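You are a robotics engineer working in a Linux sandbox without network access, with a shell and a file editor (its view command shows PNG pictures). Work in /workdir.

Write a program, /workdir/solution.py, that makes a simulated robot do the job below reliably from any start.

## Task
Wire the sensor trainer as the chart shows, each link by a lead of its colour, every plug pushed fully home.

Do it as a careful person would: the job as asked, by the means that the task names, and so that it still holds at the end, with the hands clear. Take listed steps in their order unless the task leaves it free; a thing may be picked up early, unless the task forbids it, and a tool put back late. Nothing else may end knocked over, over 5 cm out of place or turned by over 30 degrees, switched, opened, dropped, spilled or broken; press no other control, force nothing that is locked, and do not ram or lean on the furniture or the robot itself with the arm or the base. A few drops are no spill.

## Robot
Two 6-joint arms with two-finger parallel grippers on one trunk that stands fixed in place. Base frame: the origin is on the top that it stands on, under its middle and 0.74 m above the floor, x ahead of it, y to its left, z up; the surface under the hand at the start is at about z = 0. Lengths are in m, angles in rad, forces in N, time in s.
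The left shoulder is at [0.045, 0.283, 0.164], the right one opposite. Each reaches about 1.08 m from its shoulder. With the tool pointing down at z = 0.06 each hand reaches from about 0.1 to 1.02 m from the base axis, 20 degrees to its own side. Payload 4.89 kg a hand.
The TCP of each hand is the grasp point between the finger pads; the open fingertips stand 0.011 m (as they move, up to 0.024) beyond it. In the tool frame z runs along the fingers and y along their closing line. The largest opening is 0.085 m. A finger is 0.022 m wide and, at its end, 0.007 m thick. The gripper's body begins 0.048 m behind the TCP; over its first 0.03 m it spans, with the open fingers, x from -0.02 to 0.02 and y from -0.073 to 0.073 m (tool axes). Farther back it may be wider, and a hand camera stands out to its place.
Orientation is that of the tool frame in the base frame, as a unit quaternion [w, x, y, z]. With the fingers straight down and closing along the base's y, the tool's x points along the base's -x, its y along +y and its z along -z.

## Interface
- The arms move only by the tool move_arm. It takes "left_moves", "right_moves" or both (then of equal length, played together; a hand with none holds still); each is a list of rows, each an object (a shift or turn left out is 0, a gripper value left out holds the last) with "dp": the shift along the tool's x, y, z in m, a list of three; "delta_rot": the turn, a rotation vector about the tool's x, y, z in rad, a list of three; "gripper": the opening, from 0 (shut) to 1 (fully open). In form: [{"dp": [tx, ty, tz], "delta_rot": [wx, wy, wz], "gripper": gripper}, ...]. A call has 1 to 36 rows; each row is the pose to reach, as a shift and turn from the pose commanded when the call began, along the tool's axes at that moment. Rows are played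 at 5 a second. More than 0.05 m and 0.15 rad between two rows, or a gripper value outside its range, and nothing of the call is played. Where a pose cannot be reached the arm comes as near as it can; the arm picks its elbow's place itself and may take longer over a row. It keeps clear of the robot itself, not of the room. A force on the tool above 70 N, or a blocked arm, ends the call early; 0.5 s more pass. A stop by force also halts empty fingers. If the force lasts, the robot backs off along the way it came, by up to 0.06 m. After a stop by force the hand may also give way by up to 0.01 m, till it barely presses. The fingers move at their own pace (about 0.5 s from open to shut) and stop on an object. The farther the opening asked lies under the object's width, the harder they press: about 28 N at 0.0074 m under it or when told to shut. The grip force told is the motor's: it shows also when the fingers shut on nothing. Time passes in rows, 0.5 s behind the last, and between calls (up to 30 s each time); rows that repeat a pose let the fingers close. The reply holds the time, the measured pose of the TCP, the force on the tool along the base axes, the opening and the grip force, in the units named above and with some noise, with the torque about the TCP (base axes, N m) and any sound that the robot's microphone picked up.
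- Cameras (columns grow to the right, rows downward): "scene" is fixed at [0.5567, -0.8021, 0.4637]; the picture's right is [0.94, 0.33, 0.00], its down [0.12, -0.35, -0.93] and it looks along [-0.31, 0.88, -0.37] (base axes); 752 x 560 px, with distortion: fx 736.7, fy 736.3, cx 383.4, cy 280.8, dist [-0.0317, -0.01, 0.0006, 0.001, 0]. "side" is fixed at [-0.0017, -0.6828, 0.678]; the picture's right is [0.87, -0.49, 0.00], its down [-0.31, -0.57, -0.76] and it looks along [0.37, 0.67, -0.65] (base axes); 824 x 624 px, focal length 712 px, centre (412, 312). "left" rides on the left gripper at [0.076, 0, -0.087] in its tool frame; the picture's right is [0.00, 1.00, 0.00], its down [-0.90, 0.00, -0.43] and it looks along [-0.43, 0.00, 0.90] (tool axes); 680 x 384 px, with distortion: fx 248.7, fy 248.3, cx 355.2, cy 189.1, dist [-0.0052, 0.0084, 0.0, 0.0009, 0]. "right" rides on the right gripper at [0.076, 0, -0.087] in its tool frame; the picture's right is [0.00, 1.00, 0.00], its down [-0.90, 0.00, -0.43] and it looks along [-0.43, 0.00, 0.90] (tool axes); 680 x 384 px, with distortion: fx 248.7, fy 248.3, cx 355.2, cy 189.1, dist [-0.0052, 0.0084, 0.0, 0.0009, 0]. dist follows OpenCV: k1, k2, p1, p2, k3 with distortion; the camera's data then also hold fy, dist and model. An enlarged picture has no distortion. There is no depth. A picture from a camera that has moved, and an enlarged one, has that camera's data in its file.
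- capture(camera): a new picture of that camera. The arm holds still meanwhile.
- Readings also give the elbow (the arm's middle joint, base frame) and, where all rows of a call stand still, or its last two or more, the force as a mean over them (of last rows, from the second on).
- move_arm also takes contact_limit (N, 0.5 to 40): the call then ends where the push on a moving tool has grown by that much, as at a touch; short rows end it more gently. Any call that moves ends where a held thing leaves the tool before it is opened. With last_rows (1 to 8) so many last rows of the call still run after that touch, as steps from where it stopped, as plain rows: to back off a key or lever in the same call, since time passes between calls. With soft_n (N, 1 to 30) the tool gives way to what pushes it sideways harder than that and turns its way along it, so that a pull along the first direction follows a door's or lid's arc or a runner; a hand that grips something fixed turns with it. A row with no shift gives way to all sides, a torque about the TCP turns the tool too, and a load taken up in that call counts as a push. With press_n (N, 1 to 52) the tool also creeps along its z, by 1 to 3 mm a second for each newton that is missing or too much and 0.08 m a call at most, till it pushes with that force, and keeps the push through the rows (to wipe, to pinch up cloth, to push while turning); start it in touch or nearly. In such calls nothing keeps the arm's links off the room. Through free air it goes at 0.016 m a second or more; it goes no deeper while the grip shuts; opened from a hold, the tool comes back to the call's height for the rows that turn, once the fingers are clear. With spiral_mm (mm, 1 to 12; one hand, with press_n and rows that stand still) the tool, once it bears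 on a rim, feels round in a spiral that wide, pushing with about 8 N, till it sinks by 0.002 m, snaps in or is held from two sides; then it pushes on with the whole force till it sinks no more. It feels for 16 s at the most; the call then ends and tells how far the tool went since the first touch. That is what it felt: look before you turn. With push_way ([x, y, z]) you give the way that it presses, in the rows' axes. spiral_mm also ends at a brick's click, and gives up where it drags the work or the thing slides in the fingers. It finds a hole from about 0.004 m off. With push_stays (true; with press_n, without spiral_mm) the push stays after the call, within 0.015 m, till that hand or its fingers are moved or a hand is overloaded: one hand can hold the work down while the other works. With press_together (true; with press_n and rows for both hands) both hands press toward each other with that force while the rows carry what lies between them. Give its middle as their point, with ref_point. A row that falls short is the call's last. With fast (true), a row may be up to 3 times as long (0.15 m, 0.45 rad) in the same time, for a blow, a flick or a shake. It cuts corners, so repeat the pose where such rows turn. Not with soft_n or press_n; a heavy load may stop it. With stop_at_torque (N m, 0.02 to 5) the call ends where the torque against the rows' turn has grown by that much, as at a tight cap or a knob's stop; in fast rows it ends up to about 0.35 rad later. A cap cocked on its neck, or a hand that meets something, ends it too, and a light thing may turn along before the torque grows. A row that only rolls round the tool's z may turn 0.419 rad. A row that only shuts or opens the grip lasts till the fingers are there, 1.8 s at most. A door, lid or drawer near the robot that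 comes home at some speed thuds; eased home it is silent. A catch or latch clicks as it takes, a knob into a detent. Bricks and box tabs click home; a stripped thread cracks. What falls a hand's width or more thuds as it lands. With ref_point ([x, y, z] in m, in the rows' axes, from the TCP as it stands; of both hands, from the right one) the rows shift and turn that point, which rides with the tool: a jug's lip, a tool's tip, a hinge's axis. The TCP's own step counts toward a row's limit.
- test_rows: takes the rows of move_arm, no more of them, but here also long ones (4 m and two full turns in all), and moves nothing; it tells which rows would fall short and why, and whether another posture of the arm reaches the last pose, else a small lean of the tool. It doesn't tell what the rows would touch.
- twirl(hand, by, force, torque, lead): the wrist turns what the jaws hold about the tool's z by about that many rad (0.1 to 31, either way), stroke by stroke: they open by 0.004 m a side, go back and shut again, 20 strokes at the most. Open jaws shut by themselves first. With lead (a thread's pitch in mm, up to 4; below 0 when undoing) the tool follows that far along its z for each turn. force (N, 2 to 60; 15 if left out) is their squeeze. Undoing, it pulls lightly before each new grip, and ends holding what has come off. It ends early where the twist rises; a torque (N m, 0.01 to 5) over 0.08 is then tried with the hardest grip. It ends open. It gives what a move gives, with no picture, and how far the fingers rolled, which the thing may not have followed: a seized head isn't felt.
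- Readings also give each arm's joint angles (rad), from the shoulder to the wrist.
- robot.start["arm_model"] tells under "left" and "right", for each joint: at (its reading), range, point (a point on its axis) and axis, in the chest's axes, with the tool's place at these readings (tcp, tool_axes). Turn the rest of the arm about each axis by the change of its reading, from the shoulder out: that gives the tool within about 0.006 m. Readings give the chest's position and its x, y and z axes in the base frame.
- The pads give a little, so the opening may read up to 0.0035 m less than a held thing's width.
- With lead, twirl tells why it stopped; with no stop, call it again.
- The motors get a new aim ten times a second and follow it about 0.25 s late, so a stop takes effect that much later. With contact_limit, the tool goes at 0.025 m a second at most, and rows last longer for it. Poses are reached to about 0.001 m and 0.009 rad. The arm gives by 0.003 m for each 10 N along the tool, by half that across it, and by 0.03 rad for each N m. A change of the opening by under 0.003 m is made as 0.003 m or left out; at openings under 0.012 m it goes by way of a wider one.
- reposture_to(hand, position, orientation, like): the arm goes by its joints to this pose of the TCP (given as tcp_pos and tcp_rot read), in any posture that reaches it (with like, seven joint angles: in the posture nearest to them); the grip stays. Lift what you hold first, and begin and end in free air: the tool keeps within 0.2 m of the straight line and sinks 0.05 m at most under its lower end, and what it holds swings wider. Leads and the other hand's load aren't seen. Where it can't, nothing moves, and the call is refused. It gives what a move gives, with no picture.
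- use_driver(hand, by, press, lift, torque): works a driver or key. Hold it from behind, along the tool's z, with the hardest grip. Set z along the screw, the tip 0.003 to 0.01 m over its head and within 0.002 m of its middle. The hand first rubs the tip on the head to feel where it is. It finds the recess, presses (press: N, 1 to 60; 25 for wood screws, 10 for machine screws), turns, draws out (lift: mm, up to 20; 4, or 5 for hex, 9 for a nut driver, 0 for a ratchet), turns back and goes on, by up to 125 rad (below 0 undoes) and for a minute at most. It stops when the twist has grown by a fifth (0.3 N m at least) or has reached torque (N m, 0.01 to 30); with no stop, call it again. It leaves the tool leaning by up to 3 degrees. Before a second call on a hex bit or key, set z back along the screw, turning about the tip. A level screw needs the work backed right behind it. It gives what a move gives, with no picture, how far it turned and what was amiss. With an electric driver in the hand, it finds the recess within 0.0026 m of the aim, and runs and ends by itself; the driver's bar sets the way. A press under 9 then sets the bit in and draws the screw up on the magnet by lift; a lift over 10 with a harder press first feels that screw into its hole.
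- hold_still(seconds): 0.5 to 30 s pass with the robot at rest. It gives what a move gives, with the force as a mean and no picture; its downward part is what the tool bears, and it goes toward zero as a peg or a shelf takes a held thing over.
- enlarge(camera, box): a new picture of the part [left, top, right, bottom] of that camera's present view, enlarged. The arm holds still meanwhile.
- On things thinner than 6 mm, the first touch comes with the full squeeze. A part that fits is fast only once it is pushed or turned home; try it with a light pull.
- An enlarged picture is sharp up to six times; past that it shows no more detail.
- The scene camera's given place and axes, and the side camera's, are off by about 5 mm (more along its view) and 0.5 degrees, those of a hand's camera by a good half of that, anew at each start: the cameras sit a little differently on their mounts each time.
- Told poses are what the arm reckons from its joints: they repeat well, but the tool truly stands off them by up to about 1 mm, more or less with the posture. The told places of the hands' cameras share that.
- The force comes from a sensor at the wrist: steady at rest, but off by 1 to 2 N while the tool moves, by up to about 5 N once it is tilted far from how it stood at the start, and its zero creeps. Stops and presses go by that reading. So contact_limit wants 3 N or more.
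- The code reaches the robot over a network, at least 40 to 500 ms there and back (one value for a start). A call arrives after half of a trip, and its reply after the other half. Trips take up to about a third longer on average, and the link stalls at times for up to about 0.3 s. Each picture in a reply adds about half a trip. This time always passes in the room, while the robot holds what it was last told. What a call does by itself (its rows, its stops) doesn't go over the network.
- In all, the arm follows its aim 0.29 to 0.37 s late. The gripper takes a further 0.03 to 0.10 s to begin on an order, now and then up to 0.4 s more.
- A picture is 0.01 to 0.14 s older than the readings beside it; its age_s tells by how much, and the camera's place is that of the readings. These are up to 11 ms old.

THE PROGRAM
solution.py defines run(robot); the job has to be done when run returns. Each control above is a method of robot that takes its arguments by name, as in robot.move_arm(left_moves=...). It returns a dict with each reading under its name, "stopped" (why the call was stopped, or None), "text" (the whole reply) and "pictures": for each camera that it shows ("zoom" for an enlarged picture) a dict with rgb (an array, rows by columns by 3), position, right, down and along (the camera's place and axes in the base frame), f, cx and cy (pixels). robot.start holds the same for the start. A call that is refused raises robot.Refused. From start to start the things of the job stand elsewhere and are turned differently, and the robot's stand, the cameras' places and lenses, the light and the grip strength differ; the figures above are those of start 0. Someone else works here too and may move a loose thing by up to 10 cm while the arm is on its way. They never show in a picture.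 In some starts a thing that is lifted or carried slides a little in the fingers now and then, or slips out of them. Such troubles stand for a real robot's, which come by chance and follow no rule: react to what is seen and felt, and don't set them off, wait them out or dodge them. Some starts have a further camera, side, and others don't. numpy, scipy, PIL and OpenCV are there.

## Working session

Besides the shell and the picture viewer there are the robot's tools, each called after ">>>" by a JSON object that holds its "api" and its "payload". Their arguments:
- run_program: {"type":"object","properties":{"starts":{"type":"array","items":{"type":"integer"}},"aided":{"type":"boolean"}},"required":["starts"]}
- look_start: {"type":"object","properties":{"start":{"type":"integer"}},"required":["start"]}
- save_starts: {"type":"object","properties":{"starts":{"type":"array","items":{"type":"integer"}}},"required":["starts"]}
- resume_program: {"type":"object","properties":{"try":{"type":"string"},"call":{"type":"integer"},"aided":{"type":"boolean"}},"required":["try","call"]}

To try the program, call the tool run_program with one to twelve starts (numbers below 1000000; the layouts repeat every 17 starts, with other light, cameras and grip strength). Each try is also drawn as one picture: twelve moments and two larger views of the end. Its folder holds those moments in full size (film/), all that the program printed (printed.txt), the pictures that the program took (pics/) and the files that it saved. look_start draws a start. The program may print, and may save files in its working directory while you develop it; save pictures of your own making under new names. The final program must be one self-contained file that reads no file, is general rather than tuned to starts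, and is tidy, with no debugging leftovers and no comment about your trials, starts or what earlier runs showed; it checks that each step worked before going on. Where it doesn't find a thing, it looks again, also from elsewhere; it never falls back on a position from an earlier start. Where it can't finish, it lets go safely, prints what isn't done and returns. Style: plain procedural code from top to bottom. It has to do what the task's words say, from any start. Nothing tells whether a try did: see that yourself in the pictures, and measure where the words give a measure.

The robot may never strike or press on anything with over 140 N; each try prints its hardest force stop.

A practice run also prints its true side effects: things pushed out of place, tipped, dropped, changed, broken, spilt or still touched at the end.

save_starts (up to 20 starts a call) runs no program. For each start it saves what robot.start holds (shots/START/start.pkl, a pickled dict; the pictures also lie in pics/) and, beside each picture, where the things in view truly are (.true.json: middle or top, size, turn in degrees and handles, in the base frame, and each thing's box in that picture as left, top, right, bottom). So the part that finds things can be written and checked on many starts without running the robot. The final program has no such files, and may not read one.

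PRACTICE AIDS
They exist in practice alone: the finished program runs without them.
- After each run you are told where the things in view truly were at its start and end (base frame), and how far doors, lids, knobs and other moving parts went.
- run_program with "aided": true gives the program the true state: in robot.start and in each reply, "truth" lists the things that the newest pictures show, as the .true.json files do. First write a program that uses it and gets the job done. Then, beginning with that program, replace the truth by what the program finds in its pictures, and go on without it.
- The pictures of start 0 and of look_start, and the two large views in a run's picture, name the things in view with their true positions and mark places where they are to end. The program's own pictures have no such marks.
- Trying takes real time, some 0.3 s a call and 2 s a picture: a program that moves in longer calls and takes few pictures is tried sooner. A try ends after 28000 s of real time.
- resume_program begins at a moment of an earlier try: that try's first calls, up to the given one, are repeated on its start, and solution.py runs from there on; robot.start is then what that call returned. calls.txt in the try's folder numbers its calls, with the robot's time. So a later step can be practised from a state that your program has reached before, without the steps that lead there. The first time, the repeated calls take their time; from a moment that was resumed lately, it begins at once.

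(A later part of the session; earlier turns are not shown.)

>>> {"api": "run_program", "payload": {"starts": [35,45,47,49,36,37,38,39,41,43,44,48]}}

```text
start 35: the program ran to its end; ended at 2691 s after 876 calls; force stops 0; side effects: none; picture: runs/021_start35/film.png
truly, at the start (base frame, m): yellow lead middle [0.307, 0.356, 0.003]; yellow plug middle [0.209, 0.353, 0.008], turned -73.0 degrees; yellow plug middle [0.224, 0.304, 0.008], turned -73.0 degrees; yellow lead middle [0.167, 0.052, 0.003]; yellow plug middle [0.084, 0.105, 0.008], turned -107.0 degrees; yellow plug middle [0.069, 0.055, 0.008], turned -107.0 degrees; yellow lead middle [0.244, 0.071, 0.004]; yellow plug middle [0.155, 0.114, 0.008], turned -100.0 degrees; yellow plug middle [0.146, 0.063, 0.007], turned -100.0 degrees; blue lead middle [0.341, -0.048, 0.032]; blue plug middle [0.279, 0.009, 0.008], turned -115.0 degrees; blue plug middle [0.257, -0.038, 0.008], turned -115.0 degrees; blue lead middle [0.255, -0.089, 0.003]; blue plug middle [0.159, -0.057, 0.008], turned -87.0 degrees; blue plug middle [0.162, -0.109, 0.008], turned -87.0 degrees; red lead middle [0.328, -0.216, 0.003]
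truly, at the end (base frame, m): yellow lead middle [0.414, 0.168, 0.082]; yellow plug middle [0.379, 0.09, 0.054], turned 171.0 degrees; yellow plug middle [0.378, 0.273, 0.054], turned -63.0 degrees; yellow lead middle [0.406, 0.102, 0.098]; yellow plug middle [0.379, 0.214, 0.056], turned -79.0 degrees; yellow plug middle [0.378, 0.0, 0.054], turned -46.0 degrees; yellow lead middle [0.415, 0.11, 0.118]; yellow plug middle [0.378, 0.045, 0.054], turned 105.0 degrees; yellow plug middle [0.377, 0.158, 0.055], turned -98.0 degrees; blue lead middle [0.412, -0.03, 0.129]; blue plug middle [0.434, 0.045, 0.054], turned -127.0 degrees; blue plug middle [0.378, -0.125, 0.054], turned -95.0 degrees; blue lead middle [0.38, 0.031, 0.077]; blue plug middle [0.434, 0.091, 0.054], turned 102.0 degrees; blue plug middle [0.378, -0.067, 0.054], turned 21.0 degrees; red lead middle [0.42, -0.079, 0.11]

start 45: the program ran to its end; ended at 2383 s after 907 calls; force stops 0; side effects: none; picture: runs/021_start45/film.png
truly, at the start (base frame, m): yellow lead middle [0.413, 0.304, 0.003]; yellow plug middle [0.32, 0.335, 0.008], turned -92.0 degrees; yellow plug middle [0.318, 0.283, 0.008], turned -93.0 degrees; yellow lead middle [0.313, 0.129, 0.004]; yellow plug middle [0.215, 0.158, 0.008], turned -95.0 degrees; yellow plug middle [0.222, 0.108, 0.008], turned -91.0 degrees; yellow lead middle [0.287, 0.058, 0.003]; yellow plug middle [0.19, 0.051, 0.008], turned -69.0 degrees; yellow plug middle [0.206, 0.001, 0.008], turned -72.0 degrees; blue lead middle [0.343, -0.111, 0.004]; blue plug middle [0.255, -0.089, 0.008], turned -88.0 degrees; blue plug middle [0.257, -0.14, 0.008], turned -88.0 degrees; blue lead middle [0.259, -0.083, 0.003];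 blue plug middle [0.161, -0.091, 0.008], turned -70.0 degrees; blue plug middle [0.179, -0.139, 0.008], turned -70.0 degrees; red lead middle [0.439, -0.395, 0.003]
truly, at the end (base frame, m): yellow lead middle [0.447, 0.076, 0.126]; yellow plug middle [0.428, -0.01, 0.054], turned -166.0 degrees; yellow plug middle [0.428, 0.173, 0.054], turned -97.0 degrees; yellow lead middle [0.417, -0.004, 0.076]; yellow plug middle [0.428, 0.057, 0.054], turned 56.0 degrees; yellow plug middle [0.428, -0.055, 0.054], turned 48.0 degrees; yellow lead middle [0.435, 0.021, 0.09]; yellow plug middle [0.428, 0.115, 0.054], turned -92.0 degrees; yellow plug middle [0.429, -0.1, 0.054], turned -92.0 degrees; blue lead middle [0.476, -0.133, 0.129]; blue plug middle [0.428, -0.225, 0.054], turned -102.0 degrees; blue plug middle [0.484, -0.055, 0.054], turned 67.0 degrees; blue lead middle [0.483, -0.102, 0.1]; blue plug middle [0.484, -0.01, 0.054], turned -91.0 degrees; blue plug middle [0.428, -0.167, 0.054], turned -89.0 degrees; red lead middle [0.465, -0.178, 0.123]

start 47: the program ran to its end; ended at 1651 s after 619 calls; force stops 0; side effects: none; picture: runs/021_start47/film.png
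truly, at the start (base frame, m): yellow lead middle [0.314, 0.272, 0.003]; yellow plug middle [0.221, 0.3, 0.008], turned -91.0 degrees; yellow plug middle [0.219, 0.248, 0.008], turned -91.0 degrees; yellow lead middle [0.309, 0.136, 0.003]; yellow plug middle [0.239, 0.197, 0.008], turned -125.0 degrees; yellow plug middle [0.209, 0.155, 0.008], turned -125.0 degrees; yellow lead middle [0.345, 0.083, 0.005]; yellow plug middle [0.272, 0.151, 0.008], turned -94.0 degrees; yellow plug middle [0.269, 0.1, 0.008], turned -94.0 degrees; blue lead middle [0.353, -0.083, 0.003]; blue plug middle [0.287, -0.108, 0.008], turned -87.0 degrees; blue plug middle [0.291, -0.16, 0.008], turned -86.0 degrees; blue lead middle [0.211, -0.113, 0.003]; blue plug middle [0.147, -0.038, 0.008], turned -124.0 degrees; blue plug middle [0.118, -0.081, 0.008], turned -124.0 degrees; red lead middle [0.203, -0.222, 0.003]
truly, at the end (base frame, m): yellow lead middle [0.424, 0.059, 0.075]; yellow plug middle [0.429, -0.05, 0.054], turned -118.0 degrees; yellow plug middle [0.428, 0.165, 0.054], turned -88.0 degrees; yellow lead middle [0.472, 0.143, 0.115]; yellow plug middle [0.428, 0.223, 0.054], turned -77.0 degrees; yellow plug middle [0.428, 0.04, 0.054], turned -51.0 degrees; yellow lead middle [0.46, 0.02, 0.125]; yellow plug middle [0.428, 0.107, 0.054], turned -93.0 degrees; yellow plug middle [0.429, -0.005, 0.054], turned -99.0 degrees; blue lead middle [0.473, -0.063, 0.085]; blue plug middle [0.484, -0.005, 0.054], turned -33.0 degrees; blue plug middle [0.428, -0.175, 0.054], turned -94.0 degrees; blue lead middle [0.471, -0.027, 0.074]; blue plug middle [0.428, -0.117, 0.054], turned -92.0 degrees; blue plug middle [0.484, 0.04, 0.054], turned -27.0 degrees; red lead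 middle [0.472, -0.139, 0.127]

start 49: the program ran to its end; ended at 1767 s after 625 calls; force stops 0; side effects: none; picture: runs/021_start49/film.png
truly, at the start (base frame, m): yellow lead middle [0.323, 0.316, 0.003]; yellow plug middle [0.265, 0.364, 0.008], turned -109.0 degrees; yellow plug middle [0.249, 0.315, 0.008], turned -109.0 degrees; yellow lead middle [0.179, 0.146, 0.003]; yellow plug middle [0.088, 0.147, 0.008], turned -87.0 degrees; yellow plug middle [0.09, 0.096, 0.008], turned -87.0 degrees; yellow lead middle [0.327, 0.107, 0.032]; yellow plug middle [0.244, 0.129, 0.008], turned -81.0 degrees; yellow plug middle [0.248, 0.092, 0.007], turned -88.0 degrees; blue lead middle [0.339, 0.003, 0.04]; blue plug middle [0.258, 0.019, 0.008], turned -69.0 degrees; blue plug middle [0.277, -0.029, 0.008], turned -69.0 degrees; blue lead middle [0.228, 0.024, 0.003]; blue plug middle [0.13, 0.017, 0.008], turned -71.0 degrees; blue plug middle [0.148, -0.032, 0.008], turned -70.0 degrees; red lead middle [0.351, -0.304, 0.003]
truly, at the end (base frame, m): yellow lead middle [0.408, 0.187, 0.119]; yellow plug middle [0.378, 0.273, 0.054], turned -68.0 degrees; yellow plug middle [0.378, 0.09, 0.054], turned -52.0 degrees; yellow lead middle [0.403, 0.113, 0.121]; yellow plug middle [0.378, 0.215, 0.054], turned -76.0 degrees; yellow plug middle [0.378, 0.0, 0.054], turned -72.0 degrees; yellow lead middle [0.405, 0.081, 0.133]; yellow plug middle [0.378, 0.157, 0.054], turned -71.0 degrees; yellow plug middle [0.379, 0.045, 0.054], turned -94.0 degrees; blue lead middle [0.441, -0.051, 0.121]; blue plug middle [0.434, 0.045, 0.054], turned -66.0 degrees; blue plug middle [0.378, -0.125, 0.054], turned -77.0 degrees; blue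 lead middle [0.444, -0.013, 0.114]; blue plug middle [0.434, 0.09, 0.054], turned -101.0 degrees; blue plug middle [0.378, -0.067, 0.054], turned -85.0 degrees; red lead middle [0.404, -0.113, 0.069]

start 36: the program ran to its end; ended at 1567 s after 574 calls; force stops 0; side effects: none; picture: runs/021_start36/film.png
truly, at the start (base frame, m): yellow lead middle [0.377, 0.37, 0.003]; yellow plug middle [0.279, 0.374, 0.008], turned -77.0 degrees; yellow plug middle [0.291, 0.324, 0.008], turned -77.0 degrees; yellow lead middle [0.233, 0.103, 0.003]; yellow plug middle [0.157, 0.119, 0.008], turned -116.0 degrees; yellow plug middle [0.134, 0.073, 0.008], turned -116.0 degrees; yellow lead middle [0.352, 0.057, 0.003]; yellow plug middle [0.265, 0.077, 0.008], turned -65.0 degrees; yellow plug middle [0.286, 0.03, 0.008], turned -65.0 degrees; blue lead middle [0.336, -0.067, 0.003]; blue plug middle [0.256, -0.044, 0.008], turned -106.0 degrees; blue plug middle [0.242, -0.093, 0.008], turned -106.0 degrees; blue lead middle [0.377, -0.145, 0.031]; blue plug middle [0.29, -0.158, 0.008], turned -70.0 degrees; blue plug middle [0.307, -0.207, 0.008], turned -70.0 degrees; red lead middle [0.312, -0.237, 0.003]
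truly, at the end (base frame, m): yellow lead middle [0.444, 0.12, 0.131]; yellow plug middle [0.429, 0.04, 0.054], turned 131.0 degrees; yellow plug middle [0.428, 0.223, 0.054], turned -90.0 degrees; yellow lead middle [0.452, 0.068, 0.124]; yellow plug middle [0.428, 0.165, 0.054], turned -97.0 degrees; yellow plug middle [0.428, -0.05, 0.054], turned -94.0 degrees; yellow lead middle [0.417, 0.068, 0.066]; yellow plug middle [0.429, -0.005, 0.054], turned -116.0 degrees; yellow plug middle [0.428, 0.107, 0.054], turned -92.0 degrees; blue lead middle [0.477, -0.016, 0.096]; blue plug middle [0.484, 0.04, 0.054], turned -9.0 degrees; blue plug middle [0.428, -0.117, 0.054], turned -86.0 degrees; blue lead middle [0.475, -0.092, 0.083]; blue plug middle [0.428, -0.175, 0.054], turned -117.0 degrees; blue plug middle [0.484, -0.005, 0.054], turned 16.0 degrees; red lead middle [0.5, -0.153, 0.114]

start 37: the program ran to its end; ended at 1335 s after 489 calls; force stops 0; side effects: none; picture: runs/021_start37/film.png
truly, at the start (base frame, m): yellow lead middle [0.38, 0.32, 0.003]; yellow plug middle [0.289, 0.356, 0.008], turned -96.0 degrees; yellow plug middle [0.283, 0.305, 0.008], turned -97.0 degrees; yellow lead middle [0.352, 0.193, 0.021]; yellow plug middle [0.259, 0.176, 0.007], turned -62.0 degrees; yellow plug middle [0.284, 0.13, 0.008], turned -62.0 degrees; yellow lead middle [0.294, 0.08, 0.003]; yellow plug middle [0.202, 0.114, 0.008], turned -95.0 degrees; yellow plug middle [0.198, 0.062, 0.008], turned -95.0 degrees; blue lead middle [0.302, -0.054, 0.003]; blue plug middle [0.208, -0.026, 0.008], turned -91.0 degrees; blue plug middle [0.206, -0.078, 0.008], turned -91.0 degrees; blue lead middle [0.359, -0.171, 0.004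]; blue plug middle [0.289, -0.155, 0.008], turned -92.0 degrees; blue plug middle [0.288, -0.207, 0.008], turned -92.0 degrees; red lead middle [0.381, -0.281, 0.003]
truly, at the end (base frame, m): yellow lead middle [0.45, 0.123, 0.129]; yellow plug middle [0.428, 0.04, 0.054], turned 76.0 degrees; yellow plug middle [0.428, 0.223, 0.054], turned -82.0 degrees; yellow lead middle [0.45, 0.045, 0.141]; yellow plug middle [0.428, 0.107, 0.054], turned -83.0 degrees; yellow plug middle [0.428, -0.005, 0.054], turned -74.0 degrees; yellow lead middle [0.435, 0.072, 0.091]; yellow plug middle [0.428, 0.165, 0.054], turned -89.0 degrees; yellow plug middle [0.428, -0.05, 0.054], turned -76.0 degrees; blue lead middle [0.487, -0.047, 0.094]; blue plug middle [0.484, 0.04, 0.054], turned -98.0 degrees; blue plug middle [0.428, -0.117, 0.054], turned -89.0 degrees; blue lead middle [0.455, -0.097, 0.062]; blue plug middle [0.428, -0.175, 0.054], turned -86.0 degrees; blue plug middle [0.484, -0.005, 0.054], turned -58.0 degrees; red lead middle [0.489, -0.135, 0.072]

start 38: the program ran to its end; ended at 1416 s after 532 calls; force stops 0; side effects: none; picture: runs/021_start38/film.png
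truly, at the start (base frame, m): yellow lead middle [0.247, 0.275, 0.003]; yellow plug middle [0.163, 0.324, 0.008], turned -105.0 degrees; yellow plug middle [0.15, 0.275, 0.008], turned -105.0 degrees; yellow lead middle [0.238, 0.15, 0.003]; yellow plug middle [0.14, 0.149, 0.008], turned -74.0 degrees; yellow plug middle [0.155, 0.099, 0.008], turned -74.0 degrees; yellow lead middle [0.368, 0.095, 0.006]; yellow plug middle [0.315, 0.121, 0.008], turned -96.0 degrees; yellow plug middle [0.309, 0.069, 0.008], turned -96.0 degrees; blue lead middle [0.261, -0.041, 0.003]; blue plug middle [0.19, -0.002, 0.008], turned -128.0 degrees; blue plug middle [0.158, -0.043, 0.008], turned -128.0 degrees; blue lead middle [0.362, -0.111, 0.003]; blue plug middle [0.307, -0.074, 0.008], turned -107.0 degrees; blue plug middle [0.292, -0.123, 0.008], turned -107.0 degrees; red lead middle [0.404, -0.277, 0.003]
truly, at the end (base frame, m): yellow lead middle [0.422, 0.108, 0.075]; yellow plug middle [0.428, 0.0, 0.054], turned 176.0 degrees; yellow plug middle [0.428, 0.215, 0.054], turned -80.0 degrees; yellow lead middle [0.43, 0.084, 0.14]; yellow plug middle [0.428, 0.045, 0.054], turned 98.0 degrees; yellow plug middle [0.428, 0.157, 0.054], turned -86.0 degrees; yellow lead middle [0.445, 0.187, 0.121]; yellow plug middle [0.428, 0.273, 0.054], turned -62.0 degrees; yellow plug middle [0.428, 0.09, 0.054], turned -56.0 degrees; blue lead middle [0.473, 0.03, 0.073]; blue plug middle [0.428, -0.067, 0.054], turned -92.0 degrees; blue plug middle [0.484, 0.09, 0.054], turned 78.0 degrees; blue lead middle [0.478, -0.041, 0.069]; blue plug middle [0.428, -0.125, 0.054], turned -90.0 degrees; blue plug middle [0.484, 0.045, 0.054], turned -90.0 degrees; red lead middle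 [0.479, -0.095, 0.077]

start 39: the program ran to its end; ended at 1309 s after 492 calls; force stops 0; side effects: none; picture: runs/021_start39/film.png
truly, at the start (base frame, m): yellow lead middle [0.207, 0.105, 0.003]; yellow plug middle [0.131, 0.167, 0.008], turned -114.0 degrees; yellow plug middle [0.11, 0.119, 0.008], turned -114.0 degrees; yellow lead middle [0.236, 0.043, 0.004]; yellow plug middle [0.139, 0.067, 0.008], turned -90.0 degrees; yellow plug middle [0.144, 0.015, 0.008], turned -90.0 degrees; yellow lead middle [0.355, 0.054, 0.004]; yellow plug middle [0.297, 0.086, 0.008], turned -116.0 degrees; yellow plug middle [0.273, 0.042, 0.007], turned -117.0 degrees; blue lead middle [0.364, -0.073, 0.004]; blue plug middle [0.302, -0.035, 0.008], turned -92.0 degrees; blue plug middle [0.3, -0.087, 0.008], turned -92.0 degrees; blue lead middle [0.339, -0.165, 0.004]; blue plug middle [0.246, -0.146, 0.008], turned -75.0 degrees; blue plug middle [0.26, -0.195, 0.008], turned -75.0 degrees; red lead middle [0.273, -0.191, 0.003]
truly, at the end (base frame, m): yellow lead middle [0.477, 0.135, 0.11]; yellow plug middle [0.428, 0.223, 0.054], turned -78.0 degrees; yellow plug middle [0.428, 0.04, 0.054], turned -79.0 degrees; yellow lead middle [0.466, 0.062, 0.114]; yellow plug middle [0.428, 0.165, 0.054], turned -90.0 degrees; yellow plug middle [0.428, -0.05, 0.054], turned -46.0 degrees; yellow lead middle [0.464, 0.078, 0.111]; yellow plug middle [0.428, 0.107, 0.054], turned -87.0 degrees; yellow plug middle [0.428, -0.005, 0.054], turned -60.0 degrees; blue lead middle [0.485, -0.049, 0.109]; blue plug middle [0.484, 0.04, 0.054], turned -165.0 degrees; blue plug middle [0.428, -0.117, 0.054], turned -82.0 degrees; blue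 lead middle [0.493, -0.112, 0.114]; blue plug middle [0.484, -0.005, 0.054], turned -147.0 degrees; blue plug middle [0.428, -0.175, 0.054], turned -83.0 degrees; red lead middle [0.502, -0.159, 0.105]

start 41: the program ran to its end; ended at 1388 s after 523 calls; force stops 0; side effects: none; picture: runs/021_start41/film.png
truly, at the start (base frame, m): yellow lead middle [0.336, 0.345, 0.003]; yellow plug middle [0.244, 0.313, 0.008], turned -55.0 degrees; yellow plug middle [0.273, 0.27, 0.008], turned -55.0 degrees; yellow lead middle [0.336, 0.159, 0.003]; yellow plug middle [0.259, 0.204, 0.008], turned -113.0 degrees; yellow plug middle [0.239, 0.157, 0.008], turned -113.0 degrees; yellow lead middle [0.366, 0.056, 0.004]; yellow plug middle [0.297, 0.076, 0.008], turned -68.0 degrees; yellow plug middle [0.316, 0.028, 0.008], turned -68.0 degrees; blue lead middle [0.331, -0.018, 0.007]; blue plug middle [0.233, -0.037, 0.008], turned -60.0 degrees; blue plug middle [0.259, -0.081, 0.008], turned -60.0 degrees; blue lead middle [0.268, -0.098, 0.003]; blue plug middle [0.169, -0.098, 0.008], turned -75.0 degrees; blue plug middle [0.183, -0.148, 0.008], turned -75.0 degrees; red lead middle [0.385, -0.268, 0.003]
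truly, at the end (base frame, m): yellow lead middle [0.444, 0.125, 0.128]; yellow plug middle [0.428, 0.04, 0.054], turned 178.0 degrees; yellow plug middle [0.428, 0.223, 0.054], turned -81.0 degrees; yellow lead middle [0.456, 0.023, 0.126]; yellow plug middle [0.429, -0.005, 0.054], turned 110.0 degrees; yellow plug middle [0.428, 0.107, 0.054], turned -89.0 degrees; yellow lead middle [0.448, 0.057, 0.117]; yellow plug middle [0.428, 0.165, 0.054], turned -98.0 degrees; yellow plug middle [0.428, -0.05, 0.054], turned -103.0 degrees; blue lead middle [0.448, -0.088, 0.069]; blue plug middle [0.428, -0.175, 0.054], turned -87.0 degrees; blue plug middle [0.484, -0.005, 0.054], turned -45.0 degrees; blue lead middle [0.496, -0.05, 0.124]; blue plug middle [0.484, 0.04, 0.054], turned -115.0 degrees; blue plug middle [0.428, -0.117, 0.054], turned -88.0 degrees; red lead middle [0.46, -0.135, 0.065]

start 43: the program ran to its end; ended at 1382 s after 519 calls; force stops 0; side effects: none; picture: runs/021_start43/film.png
truly, at the start (base frame, m): yellow lead middle [0.322, 0.255, 0.003]; yellow plug middle [0.246, 0.317, 0.008], turned -114.0 degrees; yellow plug middle [0.225, 0.269, 0.008], turned -114.0 degrees; yellow lead middle [0.384, 0.184, 0.037]; yellow plug middle [0.31, 0.234, 0.008], turned -103.0 degrees; yellow plug middle [0.299, 0.184, 0.008], turned -103.0 degrees; yellow lead middle [0.325, 0.118, 0.003]; yellow plug middle [0.227, 0.121, 0.008], turned -76.0 degrees; yellow plug middle [0.239, 0.071, 0.008], turned -76.0 degrees; blue lead middle [0.333, -0.009, 0.008]; blue plug middle [0.235, 0.005, 0.008], turned -81.0 degrees; blue plug middle [0.243, -0.047, 0.008], turned -81.0 degrees; blue lead middle [0.266, -0.062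, 0.003]; blue plug middle [0.167, -0.068, 0.008], turned -71.0 degrees; blue plug middle [0.184, -0.117, 0.008], turned -71.0 degrees; red lead middle [0.381, -0.31, 0.003]
truly, at the end (base frame, m): yellow lead middle [0.465, 0.112, 0.117]; yellow plug middle [0.428, 0.215, 0.054], turned -77.0 degrees; yellow plug middle [0.428, 0.0, 0.054], turned -62.0 degrees; yellow lead middle [0.457, 0.183, 0.077]; yellow plug middle [0.428, 0.09, 0.054], turned -148.0 degrees; yellow plug middle [0.428, 0.273, 0.054], turned -63.0 degrees; yellow lead middle [0.444, 0.107, 0.073]; yellow plug middle [0.428, 0.157, 0.054], turned -88.0 degrees; yellow plug middle [0.428, 0.045, 0.054], turned -63.0 degrees; blue lead middle [0.47, -0.039, 0.125]; blue plug middle [0.428, -0.125, 0.054], turned -93.0 degrees; blue plug middle [0.484, 0.045, 0.054], turned -52.0 degrees; blue lead middle [0.478, 0.014, 0.099]; blue plug middle [0.484, 0.09, 0.054], turned -106.0 degrees; blue plug middle [0.428, -0.067, 0.054], turned -94.0 degrees; red lead middle [0.457, -0.083, 0.131]

start 44: the program ran to its end; ended at 1755 s after 631 calls; force stops 0; side effects: none; picture: runs/021_start44/film.png
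truly, at the start (base frame, m): yellow lead middle [0.251, 0.254, 0.003]; yellow plug middle [0.154, 0.268, 0.008], turned -83.0 degrees; yellow plug middle [0.16, 0.217, 0.008], turned -83.0 degrees; yellow lead middle [0.337, 0.173, 0.018]; yellow plug middle [0.254, 0.19, 0.007], turned -85.0 degrees; yellow plug middle [0.258, 0.141, 0.007], turned -85.0 degrees; yellow lead middle [0.306, 0.069, 0.003]; yellow plug middle [0.209, 0.059, 0.008], turned -68.0 degrees; yellow plug middle [0.228, 0.011, 0.008], turned -68.0 degrees; blue lead middle [0.279, -0.041, 0.003]; blue plug middle [0.181, -0.038, 0.008], turned -76.0 degrees; blue plug middle [0.193, -0.088, 0.008], turned -76.0 degrees; blue lead middle [0.321, -0.228, 0.003]; blue plug middle [0.253, -0.157, 0.008], turned -121.0 degrees; blue plug middle [0.226, -0.202, 0.008], turned -121.0 degrees; red lead middle [0.241, -0.225, 0.01]
truly, at the end (base frame, m): yellow lead middle [0.42, 0.057, 0.076]; yellow plug middle [0.428, -0.05, 0.054], turned -178.0 degrees; yellow plug middle [0.428, 0.165, 0.054], turned -93.0 degrees; yellow lead middle [0.442, 0.143, 0.104]; yellow plug middle [0.428, 0.04, 0.054], turned 7.0 degrees; yellow plug middle [0.428, 0.223, 0.054], turned -90.0 degrees; yellow lead middle [0.443, 0.031, 0.078]; yellow plug middle [0.428, -0.005, 0.054], turned 158.0 degrees; yellow plug middle [0.428, 0.107, 0.054], turned -94.0 degrees; blue lead middle [0.485, -0.052, 0.091]; blue plug middle [0.484, 0.04, 0.054], turned -106.0 degrees; blue plug middle [0.428, -0.117, 0.054], turned -88.0 degrees; blue lead middle [0.476, -0.101, 0.071]; blue plug middle [0.428, -0.175, 0.054], turned -143.0 degrees; blue plug middle [0.484, -0.005, 0.054], turned 69.0 degrees; red lead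 middle [0.505, -0.155, 0.096]

start 48: the program ran to its end; ended at 1486 s after 577 calls; force stops 0; side effects: none; picture: runs/021_start48/film.png
truly, at the start (base frame, m): yellow lead middle [0.343, 0.256, 0.003]; yellow plug middle [0.252, 0.27, 0.008], turned -80.0 degrees; yellow plug middle [0.261, 0.219, 0.008], turned -80.0 degrees; yellow lead middle [0.318, 0.126, 0.003]; yellow plug middle [0.232, 0.174, 0.008], turned -104.0 degrees; yellow plug middle [0.22, 0.123, 0.008], turned -104.0 degrees; yellow lead middle [0.29, 0.041, 0.004]; yellow plug middle [0.199, 0.075, 0.008], turned -98.0 degrees; yellow plug middle [0.192, 0.024, 0.008], turned -98.0 degrees; blue lead middle [0.362, -0.047, 0.003]; blue plug middle [0.296, -0.012, 0.008], turned -85.0 degrees; blue plug middle [0.3, -0.063, 0.008], turned -85.0 degrees; blue lead middle [0.258, -0.111, 0.003]; blue plug middle [0.157, -0.125, 0.008], turned -57.0 degrees; blue plug middle [0.185, -0.168, 0.008], turned -57.0 degrees; red lead middle [0.344, -0.313, 0.003]
truly, at the end (base frame, m): yellow lead middle [0.454, 0.144, 0.097]; yellow plug middle [0.428, 0.04, 0.054], turned -175.0 degrees; yellow plug middle [0.428, 0.223, 0.054], turned -81.0 degrees; yellow lead middle [0.476, 0.055, 0.124]; yellow plug middle [0.428, 0.107, 0.054], turned -85.0 degrees; yellow plug middle [0.428, -0.005, 0.054], turned -74.0 degrees; yellow lead middle [0.416, 0.06, 0.079]; yellow plug middle [0.428, -0.05, 0.054], turned -153.0 degrees; yellow plug middle [0.428, 0.165, 0.054], turned -75.0 degrees; blue lead middle [0.476, -0.095, 0.125]; blue plug middle [0.484, -0.005, 0.054], turned -124.0 degrees; blue plug middle [0.428, -0.175, 0.054], turned -90.0 degrees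; blue lead middle [0.492, -0.064, 0.119]; blue plug middle [0.484, 0.04, 0.054], turned -105.0 degrees; blue plug middle [0.428, -0.117, 0.054], turned -88.0 degrees; red lead middle [0.481, -0.136, 0.123]
```

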